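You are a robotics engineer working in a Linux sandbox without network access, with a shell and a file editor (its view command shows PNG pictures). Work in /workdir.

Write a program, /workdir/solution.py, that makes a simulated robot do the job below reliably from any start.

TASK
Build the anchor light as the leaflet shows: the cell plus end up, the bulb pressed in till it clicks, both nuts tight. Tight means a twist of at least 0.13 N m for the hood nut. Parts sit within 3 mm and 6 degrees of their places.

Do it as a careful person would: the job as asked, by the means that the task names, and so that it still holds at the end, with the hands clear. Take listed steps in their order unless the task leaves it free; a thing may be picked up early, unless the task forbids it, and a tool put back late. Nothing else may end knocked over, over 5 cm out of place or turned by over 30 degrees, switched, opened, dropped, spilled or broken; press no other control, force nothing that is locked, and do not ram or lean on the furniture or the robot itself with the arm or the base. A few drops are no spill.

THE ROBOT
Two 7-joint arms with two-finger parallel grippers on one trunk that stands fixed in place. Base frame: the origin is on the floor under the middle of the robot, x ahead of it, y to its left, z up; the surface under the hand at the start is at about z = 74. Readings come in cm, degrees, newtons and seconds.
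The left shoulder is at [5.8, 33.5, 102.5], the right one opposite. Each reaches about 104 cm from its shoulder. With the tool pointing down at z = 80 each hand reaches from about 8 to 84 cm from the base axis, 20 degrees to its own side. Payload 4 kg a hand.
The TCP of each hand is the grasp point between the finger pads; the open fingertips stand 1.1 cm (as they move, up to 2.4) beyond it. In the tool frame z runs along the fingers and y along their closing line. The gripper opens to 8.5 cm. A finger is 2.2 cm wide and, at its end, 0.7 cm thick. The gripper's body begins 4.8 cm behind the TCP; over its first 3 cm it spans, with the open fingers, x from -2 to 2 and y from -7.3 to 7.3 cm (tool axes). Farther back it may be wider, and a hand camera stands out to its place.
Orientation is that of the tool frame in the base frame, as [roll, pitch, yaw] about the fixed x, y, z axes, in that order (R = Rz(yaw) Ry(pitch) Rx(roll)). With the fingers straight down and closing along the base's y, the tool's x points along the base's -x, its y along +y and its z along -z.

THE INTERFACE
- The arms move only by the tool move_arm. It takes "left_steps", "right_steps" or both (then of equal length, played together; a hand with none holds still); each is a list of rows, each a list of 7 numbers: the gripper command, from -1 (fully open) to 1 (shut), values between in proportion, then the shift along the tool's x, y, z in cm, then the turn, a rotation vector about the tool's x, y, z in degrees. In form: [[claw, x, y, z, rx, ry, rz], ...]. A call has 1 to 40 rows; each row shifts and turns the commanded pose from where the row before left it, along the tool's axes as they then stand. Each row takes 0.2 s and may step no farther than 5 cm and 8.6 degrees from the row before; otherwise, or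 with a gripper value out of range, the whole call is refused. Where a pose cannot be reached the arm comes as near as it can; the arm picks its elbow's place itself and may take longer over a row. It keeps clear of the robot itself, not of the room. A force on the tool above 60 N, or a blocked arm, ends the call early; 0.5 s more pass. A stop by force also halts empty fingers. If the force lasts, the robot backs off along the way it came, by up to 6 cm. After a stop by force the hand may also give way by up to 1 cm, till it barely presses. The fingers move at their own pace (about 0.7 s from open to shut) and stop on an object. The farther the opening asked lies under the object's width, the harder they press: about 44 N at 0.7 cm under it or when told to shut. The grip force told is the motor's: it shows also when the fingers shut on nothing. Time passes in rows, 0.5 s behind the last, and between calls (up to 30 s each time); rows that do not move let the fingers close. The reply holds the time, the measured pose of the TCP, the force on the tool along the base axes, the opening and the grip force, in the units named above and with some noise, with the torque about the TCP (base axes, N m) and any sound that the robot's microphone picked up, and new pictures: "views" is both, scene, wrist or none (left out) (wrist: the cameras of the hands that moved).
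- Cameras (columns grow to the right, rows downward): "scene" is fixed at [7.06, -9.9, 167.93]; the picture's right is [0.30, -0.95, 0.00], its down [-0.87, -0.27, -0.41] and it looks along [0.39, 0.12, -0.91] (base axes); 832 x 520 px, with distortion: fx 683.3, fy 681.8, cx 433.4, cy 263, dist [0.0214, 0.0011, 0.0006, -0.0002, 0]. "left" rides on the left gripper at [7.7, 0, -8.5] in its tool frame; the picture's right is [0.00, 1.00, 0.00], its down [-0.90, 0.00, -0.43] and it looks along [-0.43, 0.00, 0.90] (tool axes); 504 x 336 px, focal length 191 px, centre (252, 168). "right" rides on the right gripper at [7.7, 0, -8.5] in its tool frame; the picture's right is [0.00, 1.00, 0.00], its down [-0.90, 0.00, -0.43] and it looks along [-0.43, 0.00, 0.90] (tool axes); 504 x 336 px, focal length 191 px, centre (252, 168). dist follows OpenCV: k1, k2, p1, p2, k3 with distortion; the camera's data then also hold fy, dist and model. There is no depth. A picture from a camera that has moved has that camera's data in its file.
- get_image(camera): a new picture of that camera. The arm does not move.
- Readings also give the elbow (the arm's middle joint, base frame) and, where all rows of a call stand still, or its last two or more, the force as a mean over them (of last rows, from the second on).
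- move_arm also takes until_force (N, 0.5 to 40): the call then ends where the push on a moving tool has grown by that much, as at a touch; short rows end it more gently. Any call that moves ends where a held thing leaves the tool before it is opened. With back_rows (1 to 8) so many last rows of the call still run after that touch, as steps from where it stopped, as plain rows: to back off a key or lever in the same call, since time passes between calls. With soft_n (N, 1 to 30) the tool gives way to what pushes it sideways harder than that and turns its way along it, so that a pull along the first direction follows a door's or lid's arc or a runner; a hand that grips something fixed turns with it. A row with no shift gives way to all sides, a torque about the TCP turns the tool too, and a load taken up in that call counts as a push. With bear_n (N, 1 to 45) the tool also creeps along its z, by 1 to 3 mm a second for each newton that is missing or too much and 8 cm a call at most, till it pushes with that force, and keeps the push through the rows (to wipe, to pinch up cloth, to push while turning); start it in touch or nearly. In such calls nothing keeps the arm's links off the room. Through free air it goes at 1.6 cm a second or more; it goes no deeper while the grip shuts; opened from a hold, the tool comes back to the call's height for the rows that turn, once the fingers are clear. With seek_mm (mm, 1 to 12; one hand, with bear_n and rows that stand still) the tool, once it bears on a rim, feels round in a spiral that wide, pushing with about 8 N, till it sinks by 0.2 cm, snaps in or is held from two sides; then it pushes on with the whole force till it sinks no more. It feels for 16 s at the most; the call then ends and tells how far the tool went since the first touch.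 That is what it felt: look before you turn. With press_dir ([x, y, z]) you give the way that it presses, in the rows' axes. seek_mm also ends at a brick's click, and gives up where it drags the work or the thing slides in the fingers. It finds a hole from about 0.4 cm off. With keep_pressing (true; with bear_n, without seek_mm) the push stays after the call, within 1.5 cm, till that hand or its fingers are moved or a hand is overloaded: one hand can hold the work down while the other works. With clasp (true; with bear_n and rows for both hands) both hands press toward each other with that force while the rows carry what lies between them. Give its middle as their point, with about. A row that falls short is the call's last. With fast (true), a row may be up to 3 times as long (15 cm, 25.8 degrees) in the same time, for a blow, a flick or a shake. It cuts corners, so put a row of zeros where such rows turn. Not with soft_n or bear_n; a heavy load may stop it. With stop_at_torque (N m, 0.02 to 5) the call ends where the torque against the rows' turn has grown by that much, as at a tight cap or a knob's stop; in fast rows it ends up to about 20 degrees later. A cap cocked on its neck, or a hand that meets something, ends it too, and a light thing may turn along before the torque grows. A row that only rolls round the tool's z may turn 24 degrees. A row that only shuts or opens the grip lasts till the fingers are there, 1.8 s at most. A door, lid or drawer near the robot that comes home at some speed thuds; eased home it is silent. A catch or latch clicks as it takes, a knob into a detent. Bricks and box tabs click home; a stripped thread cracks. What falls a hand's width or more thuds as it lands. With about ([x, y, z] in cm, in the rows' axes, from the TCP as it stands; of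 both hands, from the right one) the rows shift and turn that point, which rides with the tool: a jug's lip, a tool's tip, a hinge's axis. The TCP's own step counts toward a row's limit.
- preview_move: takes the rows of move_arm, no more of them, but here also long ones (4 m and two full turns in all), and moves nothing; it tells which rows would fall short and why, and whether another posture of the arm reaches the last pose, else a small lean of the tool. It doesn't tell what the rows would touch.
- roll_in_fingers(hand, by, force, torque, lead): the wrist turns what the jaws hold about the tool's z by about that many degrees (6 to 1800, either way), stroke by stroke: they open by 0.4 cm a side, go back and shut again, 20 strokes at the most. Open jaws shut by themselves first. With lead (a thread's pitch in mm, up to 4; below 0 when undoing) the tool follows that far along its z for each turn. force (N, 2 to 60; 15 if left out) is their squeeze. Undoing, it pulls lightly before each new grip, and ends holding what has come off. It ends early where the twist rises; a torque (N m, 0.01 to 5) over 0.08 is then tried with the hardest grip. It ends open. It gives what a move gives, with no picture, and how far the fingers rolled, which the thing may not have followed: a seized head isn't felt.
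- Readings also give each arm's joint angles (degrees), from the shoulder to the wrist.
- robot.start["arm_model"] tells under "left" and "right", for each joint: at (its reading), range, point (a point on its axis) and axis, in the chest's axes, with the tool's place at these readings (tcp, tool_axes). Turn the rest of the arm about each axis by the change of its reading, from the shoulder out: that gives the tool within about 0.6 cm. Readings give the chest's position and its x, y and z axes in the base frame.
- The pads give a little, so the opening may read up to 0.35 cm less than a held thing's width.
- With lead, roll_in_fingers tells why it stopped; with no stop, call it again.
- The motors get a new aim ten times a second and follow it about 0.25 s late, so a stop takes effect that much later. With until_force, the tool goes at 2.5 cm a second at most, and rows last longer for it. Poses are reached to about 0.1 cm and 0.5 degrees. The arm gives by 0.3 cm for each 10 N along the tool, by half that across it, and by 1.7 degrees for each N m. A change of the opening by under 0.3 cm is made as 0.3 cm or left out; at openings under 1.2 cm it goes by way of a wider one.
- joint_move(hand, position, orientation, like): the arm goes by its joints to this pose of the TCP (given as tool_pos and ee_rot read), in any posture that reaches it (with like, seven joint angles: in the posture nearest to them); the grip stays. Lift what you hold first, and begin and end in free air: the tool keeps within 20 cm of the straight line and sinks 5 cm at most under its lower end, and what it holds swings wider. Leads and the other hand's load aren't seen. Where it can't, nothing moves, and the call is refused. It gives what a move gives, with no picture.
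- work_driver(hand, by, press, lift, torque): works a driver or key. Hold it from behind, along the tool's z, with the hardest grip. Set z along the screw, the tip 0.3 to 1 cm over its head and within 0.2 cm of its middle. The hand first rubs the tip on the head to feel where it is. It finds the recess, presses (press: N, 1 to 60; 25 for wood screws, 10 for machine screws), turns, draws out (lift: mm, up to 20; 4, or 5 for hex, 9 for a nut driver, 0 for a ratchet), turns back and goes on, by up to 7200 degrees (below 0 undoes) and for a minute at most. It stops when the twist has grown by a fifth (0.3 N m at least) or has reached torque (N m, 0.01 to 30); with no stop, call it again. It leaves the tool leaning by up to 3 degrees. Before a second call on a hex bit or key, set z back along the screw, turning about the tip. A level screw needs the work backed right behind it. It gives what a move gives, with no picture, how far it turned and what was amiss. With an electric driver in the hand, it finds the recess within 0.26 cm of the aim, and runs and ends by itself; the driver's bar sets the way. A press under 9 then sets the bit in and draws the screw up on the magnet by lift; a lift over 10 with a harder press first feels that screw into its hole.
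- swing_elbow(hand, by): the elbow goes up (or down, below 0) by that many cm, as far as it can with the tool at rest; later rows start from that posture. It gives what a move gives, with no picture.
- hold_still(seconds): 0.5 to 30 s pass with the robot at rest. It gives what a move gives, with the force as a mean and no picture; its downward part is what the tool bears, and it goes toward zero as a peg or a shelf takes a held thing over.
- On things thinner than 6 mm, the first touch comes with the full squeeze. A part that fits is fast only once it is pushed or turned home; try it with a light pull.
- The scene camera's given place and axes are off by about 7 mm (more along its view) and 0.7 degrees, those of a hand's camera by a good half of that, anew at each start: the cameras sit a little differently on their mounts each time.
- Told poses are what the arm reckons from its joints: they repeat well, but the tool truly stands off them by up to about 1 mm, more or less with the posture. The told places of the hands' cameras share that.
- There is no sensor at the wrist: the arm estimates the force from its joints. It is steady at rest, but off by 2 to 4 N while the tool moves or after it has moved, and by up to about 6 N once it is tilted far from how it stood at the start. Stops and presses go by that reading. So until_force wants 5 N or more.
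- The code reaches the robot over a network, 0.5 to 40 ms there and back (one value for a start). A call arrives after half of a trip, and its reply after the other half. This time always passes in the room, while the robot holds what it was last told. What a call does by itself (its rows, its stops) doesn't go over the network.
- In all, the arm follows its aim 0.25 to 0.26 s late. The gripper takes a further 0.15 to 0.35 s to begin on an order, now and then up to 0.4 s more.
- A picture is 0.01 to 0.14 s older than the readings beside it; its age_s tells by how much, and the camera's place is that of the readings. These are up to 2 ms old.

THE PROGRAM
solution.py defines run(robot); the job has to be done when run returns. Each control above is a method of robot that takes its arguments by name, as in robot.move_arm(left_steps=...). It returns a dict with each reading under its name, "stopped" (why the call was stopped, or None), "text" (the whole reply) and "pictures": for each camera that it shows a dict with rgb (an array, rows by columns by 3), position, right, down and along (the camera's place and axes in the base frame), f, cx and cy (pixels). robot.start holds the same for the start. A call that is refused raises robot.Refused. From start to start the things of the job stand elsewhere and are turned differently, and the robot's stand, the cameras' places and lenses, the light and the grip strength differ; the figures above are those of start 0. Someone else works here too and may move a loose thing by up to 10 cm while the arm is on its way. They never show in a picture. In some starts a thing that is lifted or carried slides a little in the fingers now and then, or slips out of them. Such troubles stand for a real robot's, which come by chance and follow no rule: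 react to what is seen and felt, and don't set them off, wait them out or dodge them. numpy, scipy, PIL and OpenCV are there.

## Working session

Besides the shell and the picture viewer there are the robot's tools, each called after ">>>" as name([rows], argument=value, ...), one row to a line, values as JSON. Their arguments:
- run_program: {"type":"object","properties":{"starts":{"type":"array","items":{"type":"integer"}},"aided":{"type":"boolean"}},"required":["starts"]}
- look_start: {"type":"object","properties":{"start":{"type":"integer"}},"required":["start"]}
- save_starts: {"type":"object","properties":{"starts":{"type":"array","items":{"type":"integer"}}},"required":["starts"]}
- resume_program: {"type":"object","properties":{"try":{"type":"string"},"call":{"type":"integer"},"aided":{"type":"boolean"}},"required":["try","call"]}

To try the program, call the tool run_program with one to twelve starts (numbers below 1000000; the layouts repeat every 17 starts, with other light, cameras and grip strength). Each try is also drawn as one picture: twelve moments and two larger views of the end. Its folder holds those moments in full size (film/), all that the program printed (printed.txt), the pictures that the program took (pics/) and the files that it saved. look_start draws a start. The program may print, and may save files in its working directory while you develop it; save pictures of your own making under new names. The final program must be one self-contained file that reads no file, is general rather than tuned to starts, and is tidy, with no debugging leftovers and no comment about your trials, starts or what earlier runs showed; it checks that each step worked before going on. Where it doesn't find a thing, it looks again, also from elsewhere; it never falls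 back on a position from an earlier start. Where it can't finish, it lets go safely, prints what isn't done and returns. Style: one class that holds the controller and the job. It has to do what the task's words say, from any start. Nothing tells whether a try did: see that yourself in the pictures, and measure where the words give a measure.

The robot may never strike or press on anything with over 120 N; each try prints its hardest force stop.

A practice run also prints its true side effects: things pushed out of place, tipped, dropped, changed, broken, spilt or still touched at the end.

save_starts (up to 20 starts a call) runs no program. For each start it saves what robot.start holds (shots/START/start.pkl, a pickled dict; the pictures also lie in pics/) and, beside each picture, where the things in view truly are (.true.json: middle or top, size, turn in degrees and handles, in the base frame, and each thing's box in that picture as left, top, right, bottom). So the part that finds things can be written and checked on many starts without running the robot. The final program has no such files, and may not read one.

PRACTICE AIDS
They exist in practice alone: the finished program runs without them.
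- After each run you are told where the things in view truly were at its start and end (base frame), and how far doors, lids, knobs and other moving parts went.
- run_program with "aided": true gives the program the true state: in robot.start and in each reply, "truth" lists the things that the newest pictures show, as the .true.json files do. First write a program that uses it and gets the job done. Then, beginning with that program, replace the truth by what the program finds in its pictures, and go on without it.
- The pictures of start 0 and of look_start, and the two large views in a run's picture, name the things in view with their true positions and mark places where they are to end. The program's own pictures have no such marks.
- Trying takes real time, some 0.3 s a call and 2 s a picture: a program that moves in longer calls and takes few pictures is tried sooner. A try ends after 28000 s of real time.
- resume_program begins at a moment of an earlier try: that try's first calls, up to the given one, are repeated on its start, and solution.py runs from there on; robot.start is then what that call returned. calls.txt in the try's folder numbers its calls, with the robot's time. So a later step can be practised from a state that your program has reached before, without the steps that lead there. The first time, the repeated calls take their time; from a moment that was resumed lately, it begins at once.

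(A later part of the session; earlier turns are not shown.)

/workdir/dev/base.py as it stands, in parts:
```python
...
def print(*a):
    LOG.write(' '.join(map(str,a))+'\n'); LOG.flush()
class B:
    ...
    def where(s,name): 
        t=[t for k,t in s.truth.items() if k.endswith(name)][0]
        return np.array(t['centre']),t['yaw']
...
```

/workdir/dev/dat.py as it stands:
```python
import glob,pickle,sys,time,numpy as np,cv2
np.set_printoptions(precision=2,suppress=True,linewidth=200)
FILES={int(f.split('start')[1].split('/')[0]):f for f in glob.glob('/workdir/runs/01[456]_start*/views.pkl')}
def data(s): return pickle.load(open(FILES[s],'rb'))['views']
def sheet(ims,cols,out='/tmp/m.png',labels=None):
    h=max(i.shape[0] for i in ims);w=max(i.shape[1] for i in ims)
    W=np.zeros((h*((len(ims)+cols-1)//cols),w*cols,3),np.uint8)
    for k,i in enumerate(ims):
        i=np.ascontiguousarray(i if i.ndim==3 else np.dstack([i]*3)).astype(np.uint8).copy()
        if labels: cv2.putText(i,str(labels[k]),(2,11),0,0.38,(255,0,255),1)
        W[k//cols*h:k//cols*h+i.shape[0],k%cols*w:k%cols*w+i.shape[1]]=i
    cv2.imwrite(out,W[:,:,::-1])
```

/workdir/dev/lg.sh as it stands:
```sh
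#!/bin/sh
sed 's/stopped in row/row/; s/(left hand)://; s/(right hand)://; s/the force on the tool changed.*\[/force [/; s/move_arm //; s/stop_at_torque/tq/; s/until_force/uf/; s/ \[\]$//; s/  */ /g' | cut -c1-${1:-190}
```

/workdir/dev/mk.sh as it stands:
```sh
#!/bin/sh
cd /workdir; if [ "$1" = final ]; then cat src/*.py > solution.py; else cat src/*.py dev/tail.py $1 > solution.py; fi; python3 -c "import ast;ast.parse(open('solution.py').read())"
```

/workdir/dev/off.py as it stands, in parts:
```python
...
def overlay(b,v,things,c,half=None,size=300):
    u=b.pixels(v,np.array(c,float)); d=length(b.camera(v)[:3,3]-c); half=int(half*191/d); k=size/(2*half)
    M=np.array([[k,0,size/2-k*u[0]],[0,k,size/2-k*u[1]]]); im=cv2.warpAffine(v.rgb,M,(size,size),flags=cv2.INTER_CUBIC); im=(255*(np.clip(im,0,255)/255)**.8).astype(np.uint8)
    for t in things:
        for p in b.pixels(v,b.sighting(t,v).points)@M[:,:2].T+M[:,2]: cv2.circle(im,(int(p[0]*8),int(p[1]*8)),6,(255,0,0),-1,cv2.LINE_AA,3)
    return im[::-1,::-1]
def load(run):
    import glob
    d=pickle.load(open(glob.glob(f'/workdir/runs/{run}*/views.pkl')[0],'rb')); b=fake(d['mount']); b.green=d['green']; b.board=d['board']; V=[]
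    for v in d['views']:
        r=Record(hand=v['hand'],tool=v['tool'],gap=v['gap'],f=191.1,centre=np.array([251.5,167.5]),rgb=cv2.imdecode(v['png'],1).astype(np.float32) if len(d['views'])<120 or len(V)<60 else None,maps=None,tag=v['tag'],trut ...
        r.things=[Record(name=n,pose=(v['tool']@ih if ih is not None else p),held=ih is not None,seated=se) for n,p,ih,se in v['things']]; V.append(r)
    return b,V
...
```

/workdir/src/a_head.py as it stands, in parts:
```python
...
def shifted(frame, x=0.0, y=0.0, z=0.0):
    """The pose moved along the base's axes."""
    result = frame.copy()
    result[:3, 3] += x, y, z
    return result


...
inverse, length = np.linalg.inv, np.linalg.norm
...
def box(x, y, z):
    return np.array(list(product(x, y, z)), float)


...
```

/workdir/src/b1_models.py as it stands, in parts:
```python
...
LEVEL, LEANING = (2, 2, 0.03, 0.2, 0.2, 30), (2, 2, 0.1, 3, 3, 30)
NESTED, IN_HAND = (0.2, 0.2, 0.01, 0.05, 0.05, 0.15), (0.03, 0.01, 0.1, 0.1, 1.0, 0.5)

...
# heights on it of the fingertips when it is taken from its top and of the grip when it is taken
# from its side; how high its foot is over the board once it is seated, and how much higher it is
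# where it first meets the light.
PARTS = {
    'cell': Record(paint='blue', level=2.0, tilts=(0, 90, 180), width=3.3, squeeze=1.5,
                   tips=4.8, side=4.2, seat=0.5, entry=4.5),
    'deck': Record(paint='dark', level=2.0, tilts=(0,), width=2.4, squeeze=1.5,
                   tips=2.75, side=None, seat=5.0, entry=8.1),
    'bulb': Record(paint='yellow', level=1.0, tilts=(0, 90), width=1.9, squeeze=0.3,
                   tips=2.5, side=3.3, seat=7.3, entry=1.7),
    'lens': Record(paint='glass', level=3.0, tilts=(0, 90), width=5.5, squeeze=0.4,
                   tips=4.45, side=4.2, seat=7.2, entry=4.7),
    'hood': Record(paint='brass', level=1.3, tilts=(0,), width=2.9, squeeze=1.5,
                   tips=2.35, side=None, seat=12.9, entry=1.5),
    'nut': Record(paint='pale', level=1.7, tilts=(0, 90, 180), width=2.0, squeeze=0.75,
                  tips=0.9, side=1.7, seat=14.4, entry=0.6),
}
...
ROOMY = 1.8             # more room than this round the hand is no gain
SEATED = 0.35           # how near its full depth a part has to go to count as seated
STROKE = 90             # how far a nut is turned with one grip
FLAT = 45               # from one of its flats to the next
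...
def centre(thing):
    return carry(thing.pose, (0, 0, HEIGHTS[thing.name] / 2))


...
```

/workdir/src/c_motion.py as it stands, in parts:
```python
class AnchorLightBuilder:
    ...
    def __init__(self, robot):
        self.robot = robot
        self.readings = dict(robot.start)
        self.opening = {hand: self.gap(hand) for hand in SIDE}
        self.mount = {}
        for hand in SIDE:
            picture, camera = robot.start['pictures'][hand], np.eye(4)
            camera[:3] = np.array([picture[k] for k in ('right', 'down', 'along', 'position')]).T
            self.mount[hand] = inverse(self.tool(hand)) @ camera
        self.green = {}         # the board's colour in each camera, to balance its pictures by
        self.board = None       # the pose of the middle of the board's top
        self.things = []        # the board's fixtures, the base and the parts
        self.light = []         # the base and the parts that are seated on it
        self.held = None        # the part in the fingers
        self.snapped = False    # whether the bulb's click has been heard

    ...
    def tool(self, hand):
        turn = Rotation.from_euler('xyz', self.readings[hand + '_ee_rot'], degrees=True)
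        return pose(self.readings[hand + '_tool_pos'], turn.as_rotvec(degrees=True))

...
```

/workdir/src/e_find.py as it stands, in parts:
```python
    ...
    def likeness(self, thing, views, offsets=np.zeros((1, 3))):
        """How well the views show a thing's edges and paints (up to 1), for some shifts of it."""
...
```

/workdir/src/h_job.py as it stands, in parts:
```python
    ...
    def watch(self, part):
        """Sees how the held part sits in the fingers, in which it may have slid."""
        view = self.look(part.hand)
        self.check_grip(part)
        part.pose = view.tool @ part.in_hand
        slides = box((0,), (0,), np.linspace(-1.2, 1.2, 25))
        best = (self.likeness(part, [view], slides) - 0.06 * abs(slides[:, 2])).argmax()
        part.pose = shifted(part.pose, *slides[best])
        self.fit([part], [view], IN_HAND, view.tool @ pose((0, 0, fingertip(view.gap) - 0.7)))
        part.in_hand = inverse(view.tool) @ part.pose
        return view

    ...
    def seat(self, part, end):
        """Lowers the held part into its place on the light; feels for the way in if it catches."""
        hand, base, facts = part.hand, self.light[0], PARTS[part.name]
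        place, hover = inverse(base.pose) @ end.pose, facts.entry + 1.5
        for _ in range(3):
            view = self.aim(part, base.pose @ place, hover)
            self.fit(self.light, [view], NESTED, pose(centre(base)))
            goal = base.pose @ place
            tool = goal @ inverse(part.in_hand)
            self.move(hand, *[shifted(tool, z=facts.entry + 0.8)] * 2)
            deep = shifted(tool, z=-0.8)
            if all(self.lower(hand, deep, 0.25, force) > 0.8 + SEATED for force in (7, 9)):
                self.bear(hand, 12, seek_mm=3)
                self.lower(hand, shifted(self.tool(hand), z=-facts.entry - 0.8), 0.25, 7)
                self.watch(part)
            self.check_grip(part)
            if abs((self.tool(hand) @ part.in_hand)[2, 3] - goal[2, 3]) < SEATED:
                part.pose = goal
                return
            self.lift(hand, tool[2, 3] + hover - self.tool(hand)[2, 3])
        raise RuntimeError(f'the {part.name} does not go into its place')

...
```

```bash
cd /workdir; cat runs/020_start34/log.txt | dev/lg.sh 200 | grep -v "^ gap"; echo ==========; cat runs/020_start35/log.txt | dev/lg.sh 200 | head -120
```

```text
 joint_move {'hand': 'right'} right [ 39.95 -48.02 108.01] F [-0.8, 0.1, -0.1] Tz -0.11 g 8.51 t 3.9 | 
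 joint_move {'hand': 'left'} left [ 39.97 48.04 108.02] F [-0.3, -0.4, -2.2] Tz 0.01 g 8.51 t 8.3 | 
 settle base v10 0.63 [46.54 -5.08 82.4 ] err [ 0.04 -0.08 0. ] tilt 0/0 yaw -0.3
 search deck r48 v10 0.80 [57.53 7.45 76.87] tilt 0 err [-0.07 -0.05 -0.03] tilt 0/0 yaw -0.2 4.5s
 search hood r48 v10 0.65 [57.15 -4.05 76.7 ] tilt 0 err [ 0.05 -0.05 -0. ] tilt 0/0 yaw 0.5 1.9s
 search lens r48 v10 0.69 [ 55.29 -22.82 78.05] tilt 0 err [ 0.09 -0.12 0.05] tilt 0/0 3.2s
 search cell r48 v10 0.69 [34.58 9.95 77.93] tilt 0 err [-0.02 -0.05 0.03] tilt 0/0 1.2s
 search bulb r48 v10 0.53 [36.81 21.87 74.96] tilt 90 err [-0.09 0.07 0.06] tilt 90/90 1.1s
 search nut r48 v10 0.80 [ 35.24 -19.88 75.94] tilt 0 err [ 0.04 -0.08 0.04] tilt 0/0 2.3s
 search nut r48 v10 0.63 [ 60.32 -15.89 75.91] tilt 0 err [ 0.12 -0.09 0.01] tilt 0/0 2.3s
 search cell r13 v12 0.71 [34.66 9.99 77.87] tilt 0 err [ 0.06 -0.01 -0.03] tilt 0/0 1.0s
PLAN cell right seats=True [34.67 10. 81.88] lean 0 yaw -117 cost 0.3 open 5.5 -> [46.54 -5.08 82.49] lean 0 yaw -100 cost 9.1 open 4.5 8.0s t=94.3
 settle cell v13 0.74 [34.71 9.97 77.89] err [ 0.11 -0.03 -0.01] tilt 0/0
 lower -0.02 [0.01 0.02]
 fit/watch cell v14 0.61 moved [-0.02 -0.01 -0.05] [ 0.04 -0.15 -0.02] err [ 0.06 -0.09 -0.03] tilt 0/1
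 fit/seat base v14 0.64 moved [0.01 0.09 0.01] [-0.01 -0.08 0.2 ] err [0.05 0.02 0.02] tilt 0/0 yaw -0.1
 {'uf': 7} right [46.59 -4.97 82.37] F [-0.1, -0.2, 0.6] Tz -0.05 g 3.29 t 122.0 | row 24 force
 lower 0.74 [ 0.03 -0.02]
 confirm cell v15 0.64 err [ 0.05 -0.08 0.09] tilt 0/0
 confirm cell v15 0.33 err [ 0.05 -0.08 0.09] tilt 0/0
 search deck r13 v17 0.74 [57.57 7.44 76.88] tilt 0 err [-0.03 -0.06 -0.02] tilt 0/0 yaw -0.1 1.6s
PLAN deck left seats=True [57.56 7.43 79.94] lean 0 yaw 179 cost 0.8 open 4.6 -> [46.56 -4.98 85.02] lean 0 yaw 90 cost 0.8 open 3.6 4.6s t=139.0
 settle deck v18 0.14 [57.15 8.04 76.85] err [ 1.05 -6.76 -0.05] tilt 0/0 yaw -3.2
TROUBLE RuntimeError: the deck has been moved 148.2
 search deck r13 v20 0.75 [56.05 14.81 76.86] tilt 0 err [-0.05 0.01 -0.04] tilt 0/0 yaw 0.2 1.6s
 search deck r13 v22 0.73 [56.06 14.77 76.89] tilt 0 err [-0.04 -0.03 -0.01] tilt 0/0 yaw -0.2 1.5s
PLAN deck left seats=True [56.05 14.76 79.96] lean 0 yaw 179 cost 0.4 open 4.6 -> [46.56 -4.98 85.02] lean 0 yaw 90 cost 0.8 open 3.6 4.1s t=169.4
 settle deck v23 0.70 [56.08 14.76 76.89] err [-0.02 -0.04 -0.01] tilt 0/0 yaw -0.3
 lower -0.06 [-0.11 -0.03]
 fit/watch deck v24 0.65 moved [-0.09 -0.02 0.14] [ 0.04 -0.42 0.05] err [-0.01 -0.02 -0.06] tilt 1/1 yaw -0.2
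 fit/seat base v24 0.43 moved [-0.14 -0.14 0. ] [-0. 0.04 0.06] err [-0.08 -0.12 0.02] tilt 0/0 yaw -0.0
 {'uf': 7} left [46.39 -5.08 85.03] F [0.8, 0.5, -1.1] Tz 0.14 g 2.48 t 200.5 | row 38 force
 lower 0.74 [-0.04 -0. ]
 confirm deck v25 0.67 err [-0.08 -0.02 0.05] tilt 0/0 yaw -0.0
 confirm deck v25 0.48 err [-0.08 -0.02 0.05] tilt 0/0 yaw -0.0
 search bulb r13 v27 0.59 [36.83 21.81 74.93] tilt 90 err [-0.07 0.01 0.03] tilt 90/90 0.8s
PLAN bulb left seats=True [37.97 23.02 76.75] lean 35 yaw 227 cost 2.3 open 4.1 -> [44.64 -5.44 86.27] lean 55 yaw 190 cost 8.8 open 3.1 2.2s t=215.8
 settle bulb v28 0.44 [36.85 21.77 74.96] err [-0.05 -0.03 0.06] tilt 90/90
 lower -0.02 [ 0.04 -0.03]
 fit/watch bulb v29 0.39 moved [-0. -0.01 0.09] [ 0.01 -0.64 0.27] err [ 0.02 -0.01 -0.14] tilt 1/1
 fit/seat base v29 0.55 moved [-0.03 0.08 -0. ] [-0.06 0.07 0.19] err [-0.11 -0.05 0.02] tilt 0/0 yaw 0.2
 {'uf': 7} left [44.61 -5.38 86.18] F [-0.8, -0.1, 0.9] Tz 0.06 g 1.89 t 244.2 | row 14 force
 lower 0.68 [0.07 0.01]
 confirm bulb v30 0.50 err [-0.01 -0.04 -0.01] tilt 0/0
 confirm bulb v30 0.44 err [-0.01 -0.04 -0.01] tilt 0/0
 {'uf': 6} left [46.46 -5.1 89.38] F [-1.5, -1.0, -1.8] Tz 0.11 g 0.0 t 258.5 | row 13 force
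 lower 0.89 [ 0.06 -0.06]
 {'bear_n': 15} left [46.53 -5.22 89.36] F [-2.7, 0.4, 14.7] Tz 0.14 g 0.0 t 260.2 | 
 {'bear_n': 22} left [46.57 -5.27 89.32] F [-3.3, 1.7, 21.9] Tz 0.13 g 0.0 t 262.0 | 
 {'bear_n': 30} left [46.54 -5.21 89.22] F [-6.1, 3.8, 30.6] Tz 0.14 g 0.0 t 263.7 | ['heard: snap']
 search lens r13 v32 0.69 [ 55.24 -22.79 78.03] tilt 0 err [ 0.04 -0.09 0.03] tilt 0/0 1.2s
PLAN lens right seats=True [ 55.25 -22.77 81.34] lean 0 yaw -141 cost 0.2 open 7.7 -> [46.4 -5.04 88.56] lean 0 yaw -120 cost 0.3 open 6.7 4.7s t=278.4
 settle lens v33 0.79 [ 55.23 -22.8 78.04] err [ 0.03 -0.1 0.04] tilt 0/0
 lower 0.04 [ 0.05 -0.06]
 fit/watch lens v34 0.78 moved [-0.01 -0.02 -0.02] [0.02 0.25 0.11] err [ 0.12 -0.08 0.04] tilt 0/1
 fit/seat base v34 0.53 moved [ 0.21 -0.08 0. ] [ 0.03 -0.03 0.12] err [ 0.1 -0.12 0.02] tilt 0/0 yaw 0.3
 {'uf': 7} right [46.59 -5.09 88.61] F [0.3, -0.5, 1.1] Tz 0.04 g 5.52 t 306.1 | row 26 force
 lower 0.83 [-0.04 0.01]
 confirm lens v35 0.71 err [ 0.1 -0.12 0.05] tilt 0/0
 confirm lens v35 0.48 err [ 0.1 -0.12 0.05] tilt 0/0
 search hood r13 v37 0.76 [57.2 -4.06 76.71] tilt 0 err [ 0.1 -0.06 0.01] tilt 0/0 yaw 0.0 1.1s
PLAN hood right seats=True [57.19 -4.05 79.54] lean 0 yaw -134 cost 0.9 open 5.1 -> [46.62 -5.12 92.48] lean 0 yaw -140 cost 0.5 open 4.1 4.2s t=320.6
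 settle hood v38 0.74 [57.18 -4.04 76.73] err [ 0.08 -0.04 0.03] tilt 0/0 yaw 0.2
 lower 0.06 [0. 0.01]
 fit/watch hood v39 0.64 moved [-0.01 -0.01 0.01] [-0.01 -0.11 0.06] err [ 0.1 -0.04 -0.07] tilt 0/0 yaw 0.2
 fit/seat base v39 0.50 moved [-0.04 0.02 0. ] [ 0.03 -0.07 0.04] err [ 0.06 -0.1 0.02] tilt 0/0 yaw 0.3
 {'uf': 7} right [46.62 -5.06 92.5 ] F [-0.4, -2.2, 1.4] Tz -0.13 g 2.88 t 344.2 | row 13 force
 lower 0.75 [0.04 0.04]
 confirm hood v40 0.68 err [-0.03 -0.1 0.05] tilt 0/0 yaw 0.3
 confirm hood v40 0.43 err [-0.03 -0.1 0.05] tilt 0/0 yaw 0.3
 search nut r13 v42 0.80 [ 35.21 -19.88 75.91] tilt 0 err [ 0.01 -0.08 0.01] tilt 0/0 0.8s
PLAN nut left seats=True [ 35.21 -19.88 78.16] lean 0 yaw 101 cost 1.1 open 4.2 -> [46.55 -1. 92.6 ] lean 0 yaw 135 cost 2.8 open 3.2 6.8s t=363.3
 settle nut v43 0.65 [ 35.12 -19.77 75.91] err [-0.08 0.03 0.01] tilt 0/0
 lower -0.01 [0.03 0.07]
 fit/watch nut v44 0.34 moved [ 0.01 -0. 0.02] [ 0. 2.77 -0.02] err [-0.14 -0.02 -0.18] tilt 3/1
 fit/seat base v44 0.50 moved [-0.07 0.01 -0.02] [-0.09 0.12 -0.04] err [-0.01 -0.09 0.01] tilt 0/0 yaw 0.3
 {'uf': 7} left [46.48 -0.94 92.62] F [-0.4, 1.6, -2.0] Tz 0.15 g 1.91 t 387.8 | row 9 force
 lower 0.63 [-0.03 0.08]
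 {'tq': 0.37} left [46.56 -0.99 92.52] F [1.1, -1.1, -2.2] Tz 0.09 g 1.96 t 401.2 | 
 {'tq': 0.37} left [46.55 -0.98 92.47] F [1.1, -0.1, -2.1] Tz 0.11 g 1.91 t 414.2 | 
 {'tq': 0.37} left [46.48 -0.97 92.45] F [0.7, 1.4, -0.7] Tz 0.08 g 1.91 t 427.6 | 
 {'tq': 0.37} left [46.49 -0.98 92.26] F [1.5, 2.6, -2.3] Tz 0.05 g 1.91 t 440.5 | 
 {'tq': 0.37} left [46.5 -1. 92.22] F [0.9, 1.6, -0.5] Tz 0.05 g 1.96 t 453.6 | 
 {'tq': 0.37} left [46.52 -1.04 92.09] F [1.5, 2.0, -0.9] Tz 0.03 g 1.91 t 466.7 | 
 confirm nut v45 0.54 err [-0.01 -0.18 0.08] tilt 0/0
 confirm nut v45 0.33 err [-0.01 -0.18 0.08] tilt 0/0
 search nut r13 v47 0.73 [ 60.27 -15.95 75.91] tilt 0 err [ 0.07 -0.15 0.01] tilt 0/0 1.0s
PLAN nut right seats=True [ 60.27 -15.94 78.16] lean 0 yaw -45 cost 2.5 open 4.2 -> [46.54 -9.18 92.59] lean 0 yaw -45 cost 3.0 open 3.2 5.4s t=483.3
 settle nut v48 0.60 [ 60.27 -15.93 75.91] err [ 0.07 -0.13 0.01] tilt 0/0
 lower -0.03 [-0. -0.01]
 fit/watch nut v49 0.52 moved [ 0.02 -0.01 0.08] [-0. 1.82 0. ] err [ 0.08 -0.11 -0.05] tilt 2/0
 fit/seat base v49 0.52 moved [-0.01 0.06 -0.01] [-0.08 -0.1 -0.68] err [-0.01 -0.14 -0. ] tilt 0/0 yaw -0.4
 {'uf': 7} right [46.52 -9.14 92.52] F [1.0, -1.9, 1.6] Tz -0.05 g 1.96 t 505.8 | row 8 force
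 lower 0.69 [ 0.08 -0.07]
 {'tq': 0.37} right [46.42 -9.05 92.56] F [0.6, -1.6, 1.4] Tz 0.09 g 1.96 t 519.4 | 
 {'tq': 0.37} right [46.49 -9.12 92.46] F [0.1, -2.9, 0.5] Tz -0.14 g 1.96 t 533.3 | 
 {'tq': 0.37} right [46.45 -9.08 92.33] F [1.0, -1.6, -0.5] Tz -0.05 g 1.96 t 547.8 | 
 {'tq': 0.37} right [46.48 -9.11 92.3 ] F [1.6, 0.3, 0.4] Tz -0.04 g 1.96 t 561.2 | 
 {'tq': 0.37} right [46.39 -9.08 92.24] F [0.9, -0.2, -0.5] Tz 0.19 g 1.96 t 574.5 | 
 {'tq': 0.37} right [46.51 -9.22 92.08] F [1.2, -4.4, -0.2] Tz -0.08 g 1.96 t 588.0 | 
 confirm nut v50 0.63 err [ 0.06 -0.02 0.09] tilt 0/0
 confirm nut v50 0.35 err [ 0.06 -0.02 0.09] tilt 0/0
 {'tq': 0.37} right [46.44 -9.11 92.11] F [-0.6, -0.6, -0.7] Tz -0.15 g 1.96 t 610.5 | 
 {'tq': 0.37} right [46.48 -9.12 91.94] F [-0.1, -4.0, 0.5] Tz -0.16 g 1.96 t 625.9 | 
 {'tq': 0.37} right [46.51 -9.12 91.92] F [0.4, -0.3, 0.2] Tz -0.13 g 1.91 t 627.9 | row 5 the torque grew by the amount asked; the com
 {'tq': 0.27} right [46.47 -9.13 91.93] F [-0.3, -0.8, 0.9] Tz 0.06 g 2.07 t 635.2 | row 3 the torque grew by the amount asked; the com
 {'tq': 0.27} right [46.49 -9.11 91.94] F [-0.1, -1.0, 0.8] Tz -0.23 g 1.91 t 641.0 | row 6 the torque grew by the amount asked; the com
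 {'tq': 0.27} right [46.49 -9.1 91.94] F [-0.1, 0.2, -0.6] Tz -0.31 g 1.91 t 644.9 | row 2 the torque grew by the amount asked; the com
 {'tq': 0.27} right [46.42 -9.09 91.95] F [1.1, -0.6, -0.5] Tz -0.29 g 1.91 t 649.9 | row 2 the torque grew by the amount asked; the com
 TWIST 48 649.9
 state hood [46.5, -5.1, 89.6] y89 t1 ; nut [46.5, -0.9, 89.8] y113 t0 ; nut [46.4, -9.1, 89.7] y64 t0 ; base [46.5, -5.0, 82.4] y-91 t0
 {'tq': 0.37} left [46.5 -0.96 92.1 ] F [-0.5, -3.5, -1.5] Tz 0.07 g 1.91 t 678.2 | 
 {'tq': 0.37} left [46.5 -0.88 91.99] F [-1.0, -2.7, -2.6] Tz -0.16 g 1.91 t 690.3 | row 29 the torque grew by the amount asked; the com
 {'tq': 0.27} left [46.48 -0.88 91.99] F [0.0, -0.2, -2.7] Tz 0.27 g 2.0 t 697.1 | row 3 the torque grew by the amount asked; the comm
 {'tq': 0.27} left [46.5 -0.93 91.98] F [1.5, 0.9, -1.2] Tz 0.06 g 2.05 t 701.8 | row 2 the torque grew by the amount asked; the comm
 TWIST 8 701.8
 state hood [46.5, -5.0, 89.6] y89 t0 ; nut [46.5, -0.9, 89.7] y-68 t0 ; nut [46.4, -9.1, 89.7] y67 t0 ; base [46.5, -5.0, 82.4] y-91 t0
 {'tq': 0.27} right [46.44 -9.1 91.9 ] F [1.4, -1.1, 1.4] Tz -0.03 g 1.96 t 718.8 | row 2 the torque grew by the amount asked; the com
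 {'tq': 0.27} right [46.43 -9.09 91.89] F [1.2, -1.0, -0.1] Tz -0.11 g 1.96 t 723.4 | row 2 the torque grew by the amount asked; the com
 TWIST 2 723.4
 state hood [46.5, -5.0, 89.6] y89 t0 ; nut [46.5, -0.9, 89.7] y-68 t0 ; nut [46.4, -9.1, 89.7] y67 t0 ; base [46.5, -5.0, 82.4] y-91 t0
TROUBLE NoneType: None 727.1
END 733.1 [254]
==========
 joint_move {'hand': 'left'} left [ 40.01 48.02 108. ] F [-0.4, -1.0, -1.1] Tz 0.11 g 8.53 t 9.7 | 
 joint_move {'hand': 'right'} right [ 40.05 -47.97 108. ] F [-0.6, -0.7, 0.6] Tz 0.18 g 8.53 t 15.0 | 
 settle base v10 0.63 [51.56 0. 82.38] err [ 0.06 0. -0.02] tilt 0/0 yaw 0.1
 search deck r48 v10 0.82 [48.03 13.05 76.92] tilt 0 err [0.03 0.05 0.02] tilt 0/0 yaw 1.0 4.1s
 search hood r48 v10 0.64 [ 43.29 -29.26 75.81] tilt 0 err [-0.01 -0.06 0.01] tilt 0/0 yaw 0.2 2.1s
 search lens r48 v10 0.75 [ 38.2 -17.66 78.06] tilt 0 err [-0. -0.06 0.06] tilt 0/0 2.5s
 search cell r48 v10 0.71 [37.36 -1.02 77.9 ] tilt 0 err [ 0.06 -0.02 -0. ] tilt 0/0 1.1s
 search bulb r48 v10 0.53 [47.84 21.2 75.86] tilt 90 err [-0.06 0.1 0.06] tilt 90/90 0.9s
 search nut r48 v10 0.71 [61.65 6.22 75.91] tilt 0 err [0.05 0.02 0.01] tilt 0/0 2.0s
 search nut r48 v10 0.61 [65.57 -4.77 75.87] tilt 0 err [ 0.07 0.03 -0.03] tilt 0/0 2.0s
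 search cell r13 v12 0.72 [37.37 -1.01 77.91] tilt 0 err [ 0.07 -0.01 0.01] tilt 0/0 0.9s
PLAN cell right seats=True [37.39 -1. 81.92] lean 0 yaw -125 cost 0.0 open 5.5 -> [51.56 0. 82.47] lean 0 yaw -100 cost 9.7 open 4.5 5.1s t=99.4
 settle cell v13 0.71 [37.41 -0.99 77.92] err [0.11 0.01 0.02] tilt 1/0
 lower -0.08 [ 0.06 -0.01]
 gap 3.27 37.5 Tz 0.23 yaw -127
 gap 3.27 37.5 Tz -0.01 yaw -127
 gap 3.27 38.3 Tz 0.12 yaw -100
 fit/watch cell v14 0.61 moved [-0.01 0.03 -0.06] [ 0.03 -0.55 -0.01] err [ 0.03 -0.04 0.03] tilt 1/1
 fit/seat base v14 0.62 moved [-0.01 -0. 0.01] [-0.03 -0.06 -0.1 ] err [ 0.05 -0. -0. ] tilt 0/0 yaw -0.0
 {'uf': 7} right [51.59 0.1 82.4 ] F [-0.5, 0.4, 1.0] Tz 0.19 g 3.27 t 122.4 | row 25 force
 lower 0.85 [0.01 0.1 ]
 gap 3.27 38.0 Tz 0.19 yaw -101
 confirm cell v15 0.60 err [ 0.04 -0.1 0.07] tilt 0/0
 confirm cell v15 0.34 err [ 0.04 -0.1 0.07] tilt 0/0
 search deck r13 v17 0.79 [48.04 13.06 76.88] tilt 0 err [ 0.04 0.06 -0.02] tilt 0/0 yaw 0.0 1.6s
PLAN deck left seats=True [48.04 13.06 79.95] lean 0 yaw 192 cost 0.2 open 4.6 -> [51.56 -0. 84.99] lean 0 yaw 80 cost 0.9 open 3.6 4.2s t=139.8
 settle deck v18 0.77 [48.03 13.03 76.9 ] err [ 0.03 0.03 -0. ] tilt 0/0 yaw 0.1
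 lower -0.09 [ 0.01 -0.05]
 gap 2.45 37.9 Tz 0.05 yaw 192
 gap 2.45 37.7 Tz 0.1 yaw 192
 gap 2.45 37.5 Tz 0.19 yaw 80
 fit/watch deck v19 0.58 moved [-0.06 0.01 0.11] [-0.01 -0.43 -0.49] err [ 0.07 -0.01 -0.04] tilt 0/0 yaw 0.3
 fit/seat base v19 0.54 moved [-0.02 0. 0. ] [0.01 0.02 0.08] err [ 0.03 0. -0. ] tilt 0/0 yaw 0.0
 {'uf': 7} left [51.48 -0.07 85.01] F [0.8, 0.6, 0.3] Tz 0.09 g 2.45 t 174.3 | row 39 force
 lower 0.79 [-0.05 -0.04]
 gap 2.45 38.2 Tz 0.09 yaw 80
 confirm deck v20 0.71 err [0.03 0. 0.03] tilt 0/0 yaw 0.0
 confirm deck v20 0.52 err [0.03 0. 0.03] tilt 0/0 yaw 0.0
 search bulb r13 v22 0.62 [47.77 21.05 75.85] tilt 90 err [-0.03 0.05 0.05] tilt 90/90 0.8s
PLAN bulb left seats=False [48.2 21.47 77.48] lean 0 yaw 224 cost 2.0 open 6.9 -> [52.09 17.67 77.48] lean 0 yaw 150 cost 0.1 open 5.9 5.1s t=189.4
 settle bulb v23 0.58 [47.74 21.06 75.86] err [-0.06 0.06 0.06] tilt 90/90
 lower 0.02 [0.02 0.02]
 gap 4.72 17.9 Tz 0.1 yaw 224
 gap 4.72 17.8 Tz 0.11 yaw 224
 gap 4.72 17.6 Tz 0.1 yaw 150
 fit/watch bulb v24 0.66 moved [-0.01 -0.01 0.01] [-0.01 -0.01 -0.19] err [ 0.04 0.07 -0.01] tilt 90/90
 {'uf': 6} left [52.1 17.67 77.52] F [0.6, -0.9, 1.0] Tz 0.2 g 4.72 t 213.9 | row 12 force
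 lower 0.41 [-0.01 0.03]
 search bulb r13 v26 0.61 [51.56 18.03 75.85] tilt 90 err [-0.04 0.13 0.05] tilt 90/90 0.8s
PLAN bulb left seats=True [52.57 19.73 77.52] lean 45 yaw 239 cost 3.8 open 4.1 -> [49.88 -0. 86.55] lean 45 yaw 180 cost 6.7 open 3.1 2.8s t=223.5
 settle bulb v27 0.54 [51.65 18.07 75.87] err [0.05 0.17 0.07] tilt 90/90
 lower -0.05 [-0.04 0.06]
 gap 1.88 17.6 Tz -0.26 yaw 241
 gap 1.88 17.1 Tz -0.15 yaw 241
 gap 1.88 17.9 Tz 0.26 yaw 180
 fit/watch bulb v28 0.44 moved [-0.03 0.02 -0.14] [ 0. -1.65 0.44] err [-0.27 0. 0.77] tilt 2/1
 fit/seat base v28 0.47 moved [-0.08 -0.02 -0. ] [-0.05 0.03 0.1 ] err [-0.05 -0.01 -0. ] tilt 0/0 yaw 0.1
 {'uf': 7} left [49.98 -0.06 88.39] F [0.6, -1.0, -0.1] Tz 0.23 g 1.88 t 254.0 | row 3 force
 lower 3.23 [ 0.05 -0.07]
 {'uf': 9} left [49.98 -0.05 88.38] F [1.0, -1.6, 0.7] Tz 0.29 g 1.88 t 255.2 | row 4 force
 lower 3.22 [ 0.05 -0.06]
 {'bear_n': 12, 'seek_mm': 3} left [49.7 -0.03 86.53] F [0.4, 0.6, -1.5] Tz 0.06 g 1.88 t 263.0 | row 6 it sank and bears again, or is held from two ['heard: snap']
 {'uf': 7} left [49.71 -0.07 86.53] F [-0.3, -1.8, -1.0] Tz 0.32 g 1.88 t 264.2 | row 3 force
 lower 2.50 [ 0.01 -0.04]
 gap 1.88 17.3 Tz 0.32 yaw 181
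 fit/watch bulb v29 0.47 moved [-0. 0.01 0.02] [0.01 1.21 0.46] err [-0.2 0.01 0.87] tilt 3/0
 gap 1.88 17.3 Tz 0.32 yaw 181
 gap 1.88 17.3 Tz -0.08 yaw 181
 fit/watch bulb v30 0.45 moved [0. 0. 0.02] [0.01 0.58 0.36] err [-0.18 -0.07 0.84] tilt 0/3
 fit/seat base v30 0.40 moved [0.03 0. 0. ] [-0. -0.01 0.04] err [-0.02 -0.01 0. ] tilt 0/0 yaw 0.2
 {'uf': 7} left [49.97 -0. 86.76] F [-1.4, 0.5, -1.6] Tz 0.06 g 1.88 t 274.1 | row 9 force
 lower 1.72 [ 0.01 -0.03]
 {'uf': 9} left [49.93 -0. 86.72] F [-0.1, 1.5, 0.0] Tz -0.08 g 1.88 t 275.3 | row 3 force
 lower 1.68 [-0.03 -0.03]
 {'bear_n': 12, 'seek_mm': 3} left [49.94 -0.01 86.52] F [-0.5, 2.1, 6.4] Tz 0.12 g 1.88 t 292.4 | 
 {'uf': 7} left [49.96 -0.01 86.51] F [0.9, -0.3, -1.9] Tz 0.13 g 1.88 t 293.6 | row 3 force
 lower 2.49 [0.02 0. ]
 gap 1.88 17.5 Tz 0.1 yaw 184
 fit/watch bulb v31 0.47 moved [-0.02 0. -0.03] [0.01 1.09 0.28] err [-0.14 0. 0.79] tilt 1/0
 gap 1.88 17.5 Tz 0.1 yaw 184
 gap 1.88 17.8 Tz 0.23 yaw 181
 fit/watch bulb v32 0.46 moved [-0.01 0. 0.03] [0.01 0.44 0.21] err [-0.09 -0.03 0.81] tilt 0/1
 fit/seat base v32 0.40 moved [0.05 0.04 0. ] [ 0. 0. -0.02] err [0.02 0.03 0. ] tilt 0/0 yaw 0.2
 {'uf': 7} left [50.11 0.08 86.66] F [-0.5, 0.2, -0.3] Tz 0.11 g 1.88 t 303.5 | row 10 force
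 lower 1.56 [0.05 0.01]
 {'uf': 9} left [50. 0.02 86.58] F [-1.3, 0.1, -0.3] Tz 0.08 g 1.88 t 304.8 | row 4 force
 lower 1.48 [-0.06 -0.05]
 {'bear_n': 12, 'seek_mm': 3} left [49.89 0.07 86.51] F [1.4, -5.4, 4.1] Tz 0.16 g 1.88 t 322.0 | 
 {'uf': 7} left [49.93 0.08 86.48] F [-1.1, -2.1, 0.1] Tz 0.34 g 1.88 t 323.1 | row 3 force
 lower 2.47 [0.04 0.01]
 gap 1.88 17.1 Tz 0.33 yaw 183
 fit/watch bulb v33 0.49 moved [-0.01 -0. 0. ] [0.01 0.75 0.13] err [-0.09 -0.05 0.67] tilt 1/0
 gap 1.88 17.1 Tz 0.33 yaw 183
TROUBLE RuntimeError: the bulb does not go into its place 325.4
 gap 1.88 17.5 Tz 0.28 yaw 172
 fit/watch bulb v34 0.53 moved [-0.01 -0. 0.03] [0. 0.5 0.06] err [-0.09 -0.06 0.67] tilt 1/1
 {'uf': 6} left [ 54.59 -14.61 81.35] F [-0.7, -0.4, 1.2] Tz 0.4 g 1.88 t 338.3 | row 5 force
 lower 3.11 [-0.03 0.13]
 search bulb r13 v36 0.37 [ 56.06 -15.46 77.24] tilt 0 err [-0.04 -0.56 -2.26] tilt 0/0 0.8s
 search bulb r13 v38 0.37 [ 56.15 -15.3 77.24] tilt 0 err [ 0.05 -0.4 -2.26] tilt 0/0 0.9s
 search bulb r48 v48 0.25 [ 56.81 -18.28 75.87] tilt 90 err [ 0.71 -3.38 -3.63] tilt 90/0 1.5s
 search bulb r48 v58 0.38 [ 56.57 -14.76 77.29] tilt 0 err [ 0.47 0.14 -2.21] tilt 0/0 1.6s
 search bulb r13 v60 0.35 [ 56.05 -15.44 77.24] tilt 0 err [-0.05 -0.54 -2.26] tilt 0/0 0.9s
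 search bulb r13 v62 0.35 [ 56.04 -15.45 77.24] tilt 0 err [-0.06 -0.55 -2.26] tilt 0/0 0.9s
 search bulb r48 v72 0.33 [ 56.46 -14.97 77.27] tilt 0 err [ 0.36 -0.07 -2.23] tilt 0/0 1.1s
TROUBLE NoneType: None 545.5
END 554.8 [222]
```

View /workdir/runs/020_start35/film.png

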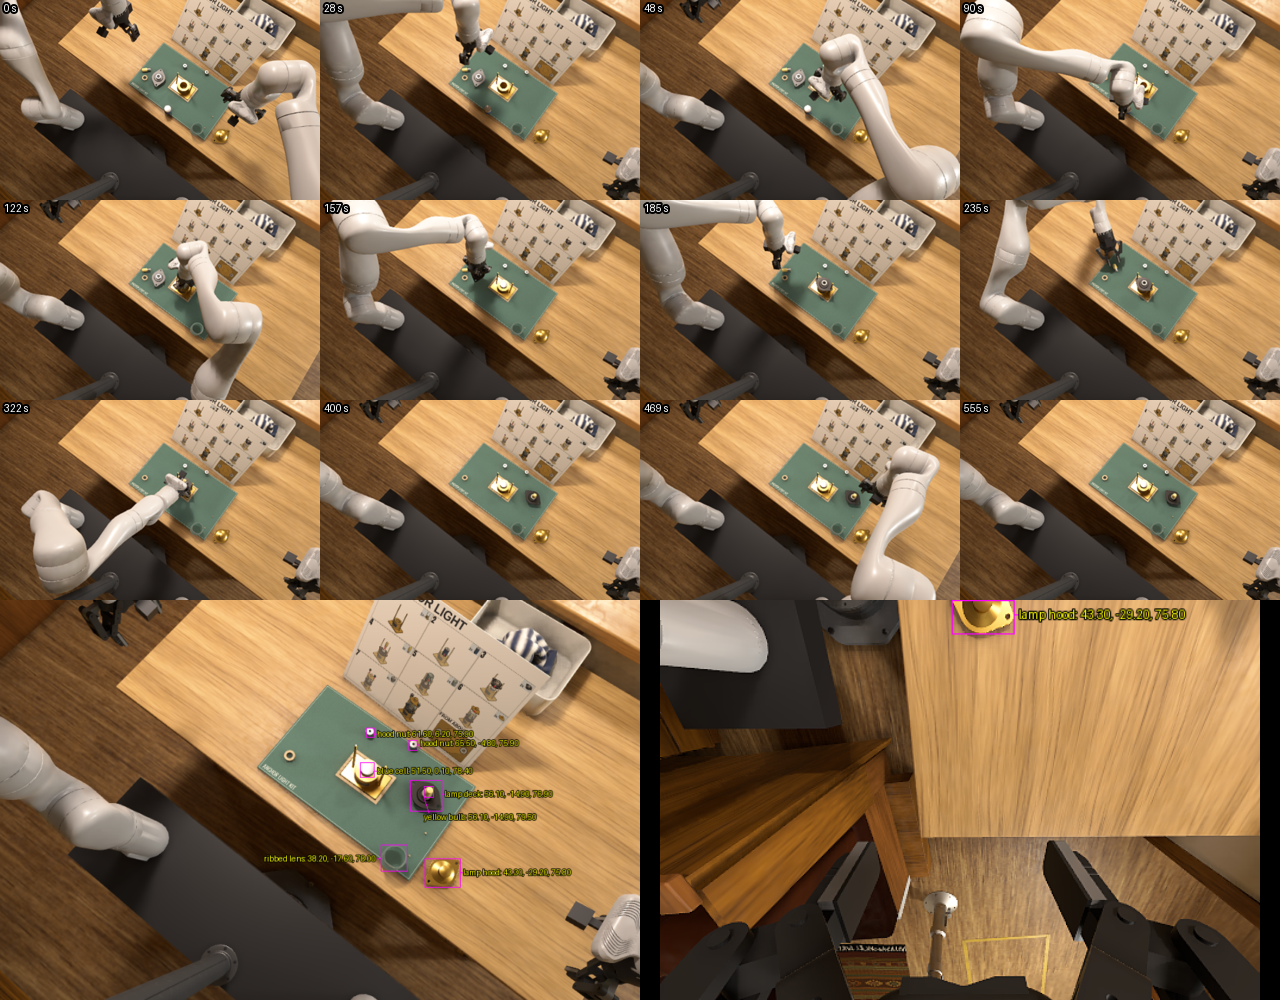

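```bash
cd /workdir && cat > /tmp/c2.py <<'E'
import sys; sys.path.insert(0,'/workdir/dev')
from off import *
ims=[]
for r in ('020_start35','020_start34','018_start21','018_start17','017_start17'):
    b,V=load(r)
    for i,v in enumerate(V):
        if v.tag in('aim','watch') and v.rgb is not None:
            b.things=v.things; t=[t for t in v.things if t.held]
            if not t: continue
            t=t[0]; tt=[x for x in v.truth if x['name'].endswith(t.name)]
            if not tt: continue
            tt=min(tt,key=lambda x:length(centre(t)-x['centre']))
            sl=box((0,),(0,),np.linspace(-1.2,1.2,13))
            print(r,i,t.name,'prior err',np.round(centre(t)-tt['centre'],2),'lean %.0f'%np.degrees(np.arccos(min(1,-v.tool[2,2]))),np.round(b.likeness(t,[v],sl),2))
            if t.name in('bulb','nut') and len(ims)<12 and not(r=='020_start35' and i>29): ims.append(overlay(b,v,[t],centre(t),3.2,320))
while len(ims)%4: ims.append(ims[0]*0)
cv2.imwrite('/tmp/m.png',np.vstack([np.hstack(ims[i:i+4]) for i in range(0,len(ims),4)])[:,:,::-1])
E
OMP_NUM_THREADS=1 python3 /tmp/c2.py
```

```text
020_start35 14 cell prior err [ 0.   -0.03 -0.03] lean 1 [0.26 0.26 0.28 0.33 0.41 0.53 0.6  0.58 0.49 0.38 0.33 0.3  0.27]
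020_start35 19 deck prior err [ 0.07 -0.07  0.07] lean 0 [0.31 0.34 0.38 0.42 0.5  0.55 0.58 0.57 0.49 0.47 0.44 0.39 0.35]
020_start35 24 bulb prior err [0.04 0.06 0.  ] lean 0 [0.33 0.36 0.39 0.43 0.55 0.63 0.66 0.59 0.4  0.29 0.27 0.27 0.23]
020_start35 28 bulb prior err [-0.15  0.02  0.19] lean 45 [0.3  0.29 0.29 0.3  0.34 0.37 0.4  0.42 0.44 0.45 0.45 0.44 0.42]
020_start35 29 bulb prior err [-0.21  0.02  0.69] lean 48 [0.32 0.32 0.33 0.35 0.39 0.42 0.45 0.46 0.47 0.45 0.39 0.31 0.26]
020_start35 30 bulb prior err [-0.2  -0.06  0.85] lean 45 [0.26 0.28 0.33 0.38 0.42 0.44 0.45 0.46 0.46 0.43 0.37 0.31 0.26]
020_start35 31 bulb prior err [-0.11  0.01  0.78] lean 45 [0.34 0.39 0.42 0.45 0.46 0.47 0.47 0.47 0.45 0.42 0.37 0.32 0.27]
020_start35 32 bulb prior err [-0.11 -0.03  0.84] lean 44 [0.31 0.35 0.39 0.43 0.45 0.46 0.47 0.47 0.46 0.44 0.41 0.37 0.34]
020_start35 33 bulb prior err [-0.09 -0.05  0.68] lean 44 [0.33 0.38 0.42 0.46 0.47 0.48 0.48 0.48 0.47 0.45 0.42 0.39 0.36]
020_start35 34 bulb prior err [-0.11 -0.06  0.69] lean 43 [0.43 0.48 0.51 0.53 0.53 0.53 0.53 0.52 0.51 0.49 0.46 0.42 0.39]
020_start34 14 cell prior err [ 0.07 -0.07 -0.09] lean 1 [0.26 0.26 0.28 0.34 0.4  0.54 0.61 0.61 0.51 0.37 0.32 0.31 0.3 ]
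020_start34 24 deck prior err [-0.03 -0.11  0.08] lean 0 [0.36 0.39 0.44 0.5  0.57 0.63 0.65 0.62 0.55 0.5  0.45 0.41 0.39]
020_start34 29 bulb prior err [-0.05 -0.03 -0.08] lean 55 [0.19 0.18 0.2  0.21 0.28 0.35 0.38 0.38 0.38 0.36 0.32 0.25 0.21]
020_start34 34 lens prior err [ 0.14 -0.08  0.02] lean 0 [0.51 0.54 0.57 0.61 0.63 0.68 0.78 0.75 0.65 0.57 0.48 0.42 0.41]
020_start34 39 hood prior err [ 0.11 -0.04 -0.06] lean 0 [0.31 0.37 0.4  0.46 0.54 0.62 0.64 0.6  0.52 0.44 0.38 0.32 0.29]
020_start34 44 nut prior err [-0.15 -0.01  0.04] lean 0 [0.09 0.11 0.12 0.19 0.31 0.35 0.3  0.23 0.23 0.26 0.2  0.17 0.19]
020_start34 49 nut prior err [ 0.1  -0.12  0.03] lean 0 [0.07 0.16 0.17 0.16 0.27 0.45 0.53 0.39 0.29 0.32 0.28 0.22 0.29]
018_start21 14 cell prior err [-0.   -0.07 -0.14] lean 0 [0.32 0.31 0.32 0.35 0.44 0.58 0.64 0.61 0.48 0.39 0.32 0.29 0.27]
018_start21 19 deck prior err [ 0.04 -0.04  0.11] lean 0 [0.39 0.44 0.49 0.53 0.6  0.64 0.65 0.61 0.56 0.51 0.45 0.41 0.4 ]
018_start21 24 bulb prior err [ 0.09 -0.01  0.09] lean 55 [0.11 0.09 0.11 0.14 0.22 0.27 0.38 0.22 0.17 0.18 0.11 0.09 0.08]
018_start21 29 lens prior err [-0.04  0.02 -0.04] lean 0 [0.48 0.47 0.48 0.51 0.52 0.59 0.62 0.58 0.5  0.5  0.5  0.44 0.37]
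018_start21 34 hood prior err [ 0.02  0.   -0.03] lean 0 [0.28 0.33 0.37 0.41 0.51 0.59 0.62 0.61 0.55 0.48 0.42 0.35 0.31]
018_start21 39 nut prior err [-0.02  0.01  0.09] lean 0 [0.02 0.09 0.15 0.14 0.21 0.38 0.48 0.41 0.27 0.28 0.26 0.19 0.23]
018_start21 44 nut prior err [-0.1   0.11  0.04] lean 0 [0.1  0.07 0.11 0.16 0.15 0.18 0.33 0.42 0.37 0.28 0.29 0.28 0.23]
018_start17 14 cell prior err [0.   0.11 0.1 ] lean 1 [0.35 0.35 0.39 0.44 0.52 0.64 0.65 0.61 0.49 0.4  0.36 0.35 0.31]
018_start17 19 deck prior err [0.04 0.   0.15] lean 0 [0.37 0.43 0.49 0.56 0.62 0.66 0.66 0.62 0.54 0.48 0.44 0.42 0.42]
018_start17 24 bulb prior err [-0.2   0.02  0.2 ] lean 55 [0.28 0.29 0.28 0.3  0.34 0.36 0.38 0.39 0.41 0.4  0.39 0.37 0.35]
018_start17 29 lens prior err [-0.07 -0.02  0.06] lean 0 [0.54 0.56 0.56 0.59 0.62 0.7  0.75 0.7  0.61 0.54 0.47 0.41 0.36]
018_start17 39 hood prior err [-0.04  0.07  0.13] lean 0 [0.34 0.4  0.46 0.53 0.6  0.64 0.63 0.57 0.49 0.42 0.34 0.29 0.27]
018_start17 44 nut prior err [ 0.06 -0.08 -0.39] lean 0 [0.12 0.14 0.17 0.19 0.21 0.26 0.33 0.41 0.46 0.4  0.31 0.25 0.22]
018_start17 49 nut prior err [ 0.1   0.04 -0.01] lean 0 [0.04 0.1  0.11 0.07 0.12 0.31 0.41 0.35 0.21 0.25 0.27 0.22 0.24]
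017_start17 14 cell prior err [-0.06  0.02 -0.09] lean 0 [0.35 0.34 0.38 0.45 0.49 0.6  0.63 0.61 0.52 0.41 0.34 0.33 0.3 ]
017_start17 19 deck prior err [0.02 0.   0.01] lean 0 [0.39 0.43 0.49 0.53 0.6  0.66 0.67 0.62 0.55 0.49 0.44 0.43 0.41]
017_start17 24 bulb prior err [0.03 0.07 0.23] lean 45 [0.48 0.52 0.54 0.56 0.58 0.59 0.6  0.61 0.61 0.6  0.59 0.55 0.49]
```

View /tmp/m.png

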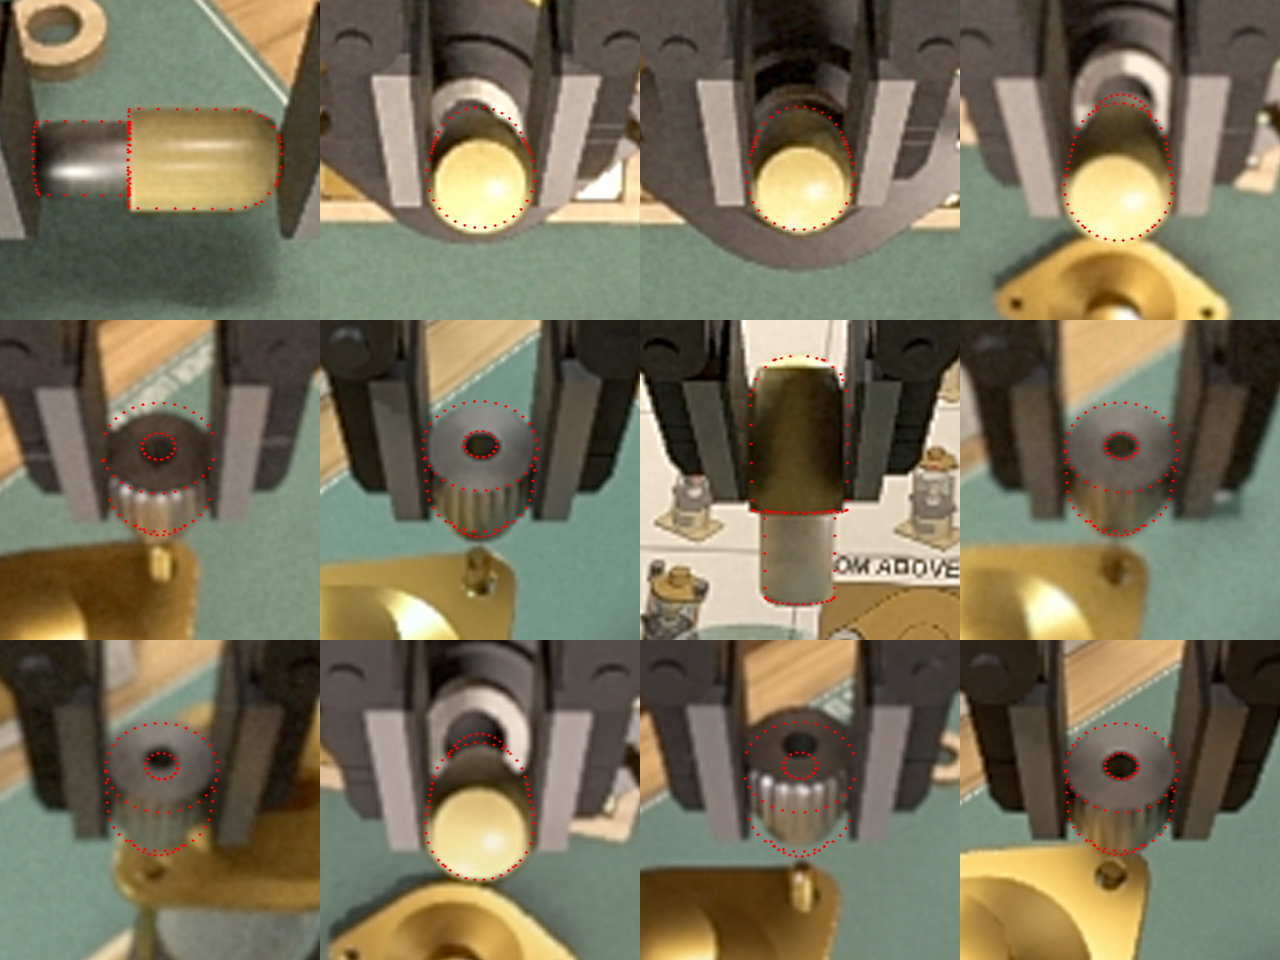

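```bash
cd /workdir && python3 - <<'E'
def sub(f,a,b):
    s=open('src/'+f).read(); assert s.count(a)==1,(f,a,s.count(a)); open('src/'+f,'w').write(s.replace(a,b))
sub('b1_models.py',"(0.03, 0.01, 0.1, 0.1, 1.0, 0.5)","(0.03, 0.01, 0.1, 0.1, 0.5, 0.5)")
sub('b1_models.py',"SEATED = 0.35           # how near its full depth a part has to go to count as seated\n","")
for a,t in(("entry=4.5)",1.0),("entry=8.1)",0.8),("entry=1.7)",0.8),("entry=4.7)",0.27),("entry=1.5)",0.3),("entry=0.6)",0.3)):
    sub('b1_models.py',a,a[:-1]+f", margin={t})")
sub('b1_models.py',"""# from its side; how high its foot is over the board once it is seated, and how much higher it is
# where it first meets the light.""","""# from its side; how high its foot is over the board once it is seated, how much higher it is
# where it first meets the light, and how near its full depth it has to go to count as seated.""")
sub('h_job.py',"> 0.8 + SEATED for","> 0.8 + facts.margin for")
sub('h_job.py',"if abs((self.tool(hand) @ part.in_hand)[2, 3] - goal[2, 3]) < SEATED:","if self.snapped or abs((self.tool(hand) @ part.in_hand - goal)[2, 3]) < facts.margin:")
sub('h_job.py',"""        best = (self.likeness(part, [view], slides) - 0.06 * abs(slides[:, 2])).argmax()
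        part.pose = shifted(part.pose, *slides[best])
""","""        doubt = np.where(abs(slides[:, 2]) > 0.05, 0.07 + 0.06 * abs(slides[:, 2]), 0)
        part.pose = shifted(part.pose, *slides[(self.likeness(part, [view], slides) - doubt).argmax()])
""")
sub('c_motion.py',"self.snapped = False    # whether the bulb's click has been heard","self.snapped = False    # whether the part in work has been heard to click")
E
dev/mk.sh; grep -h "heard" runs/0{17,18,19,20}*/log.txt | sed 's/.*\[.heard/heard/' | sort | uniq -c
```

```text
      4 heard: snap']
```

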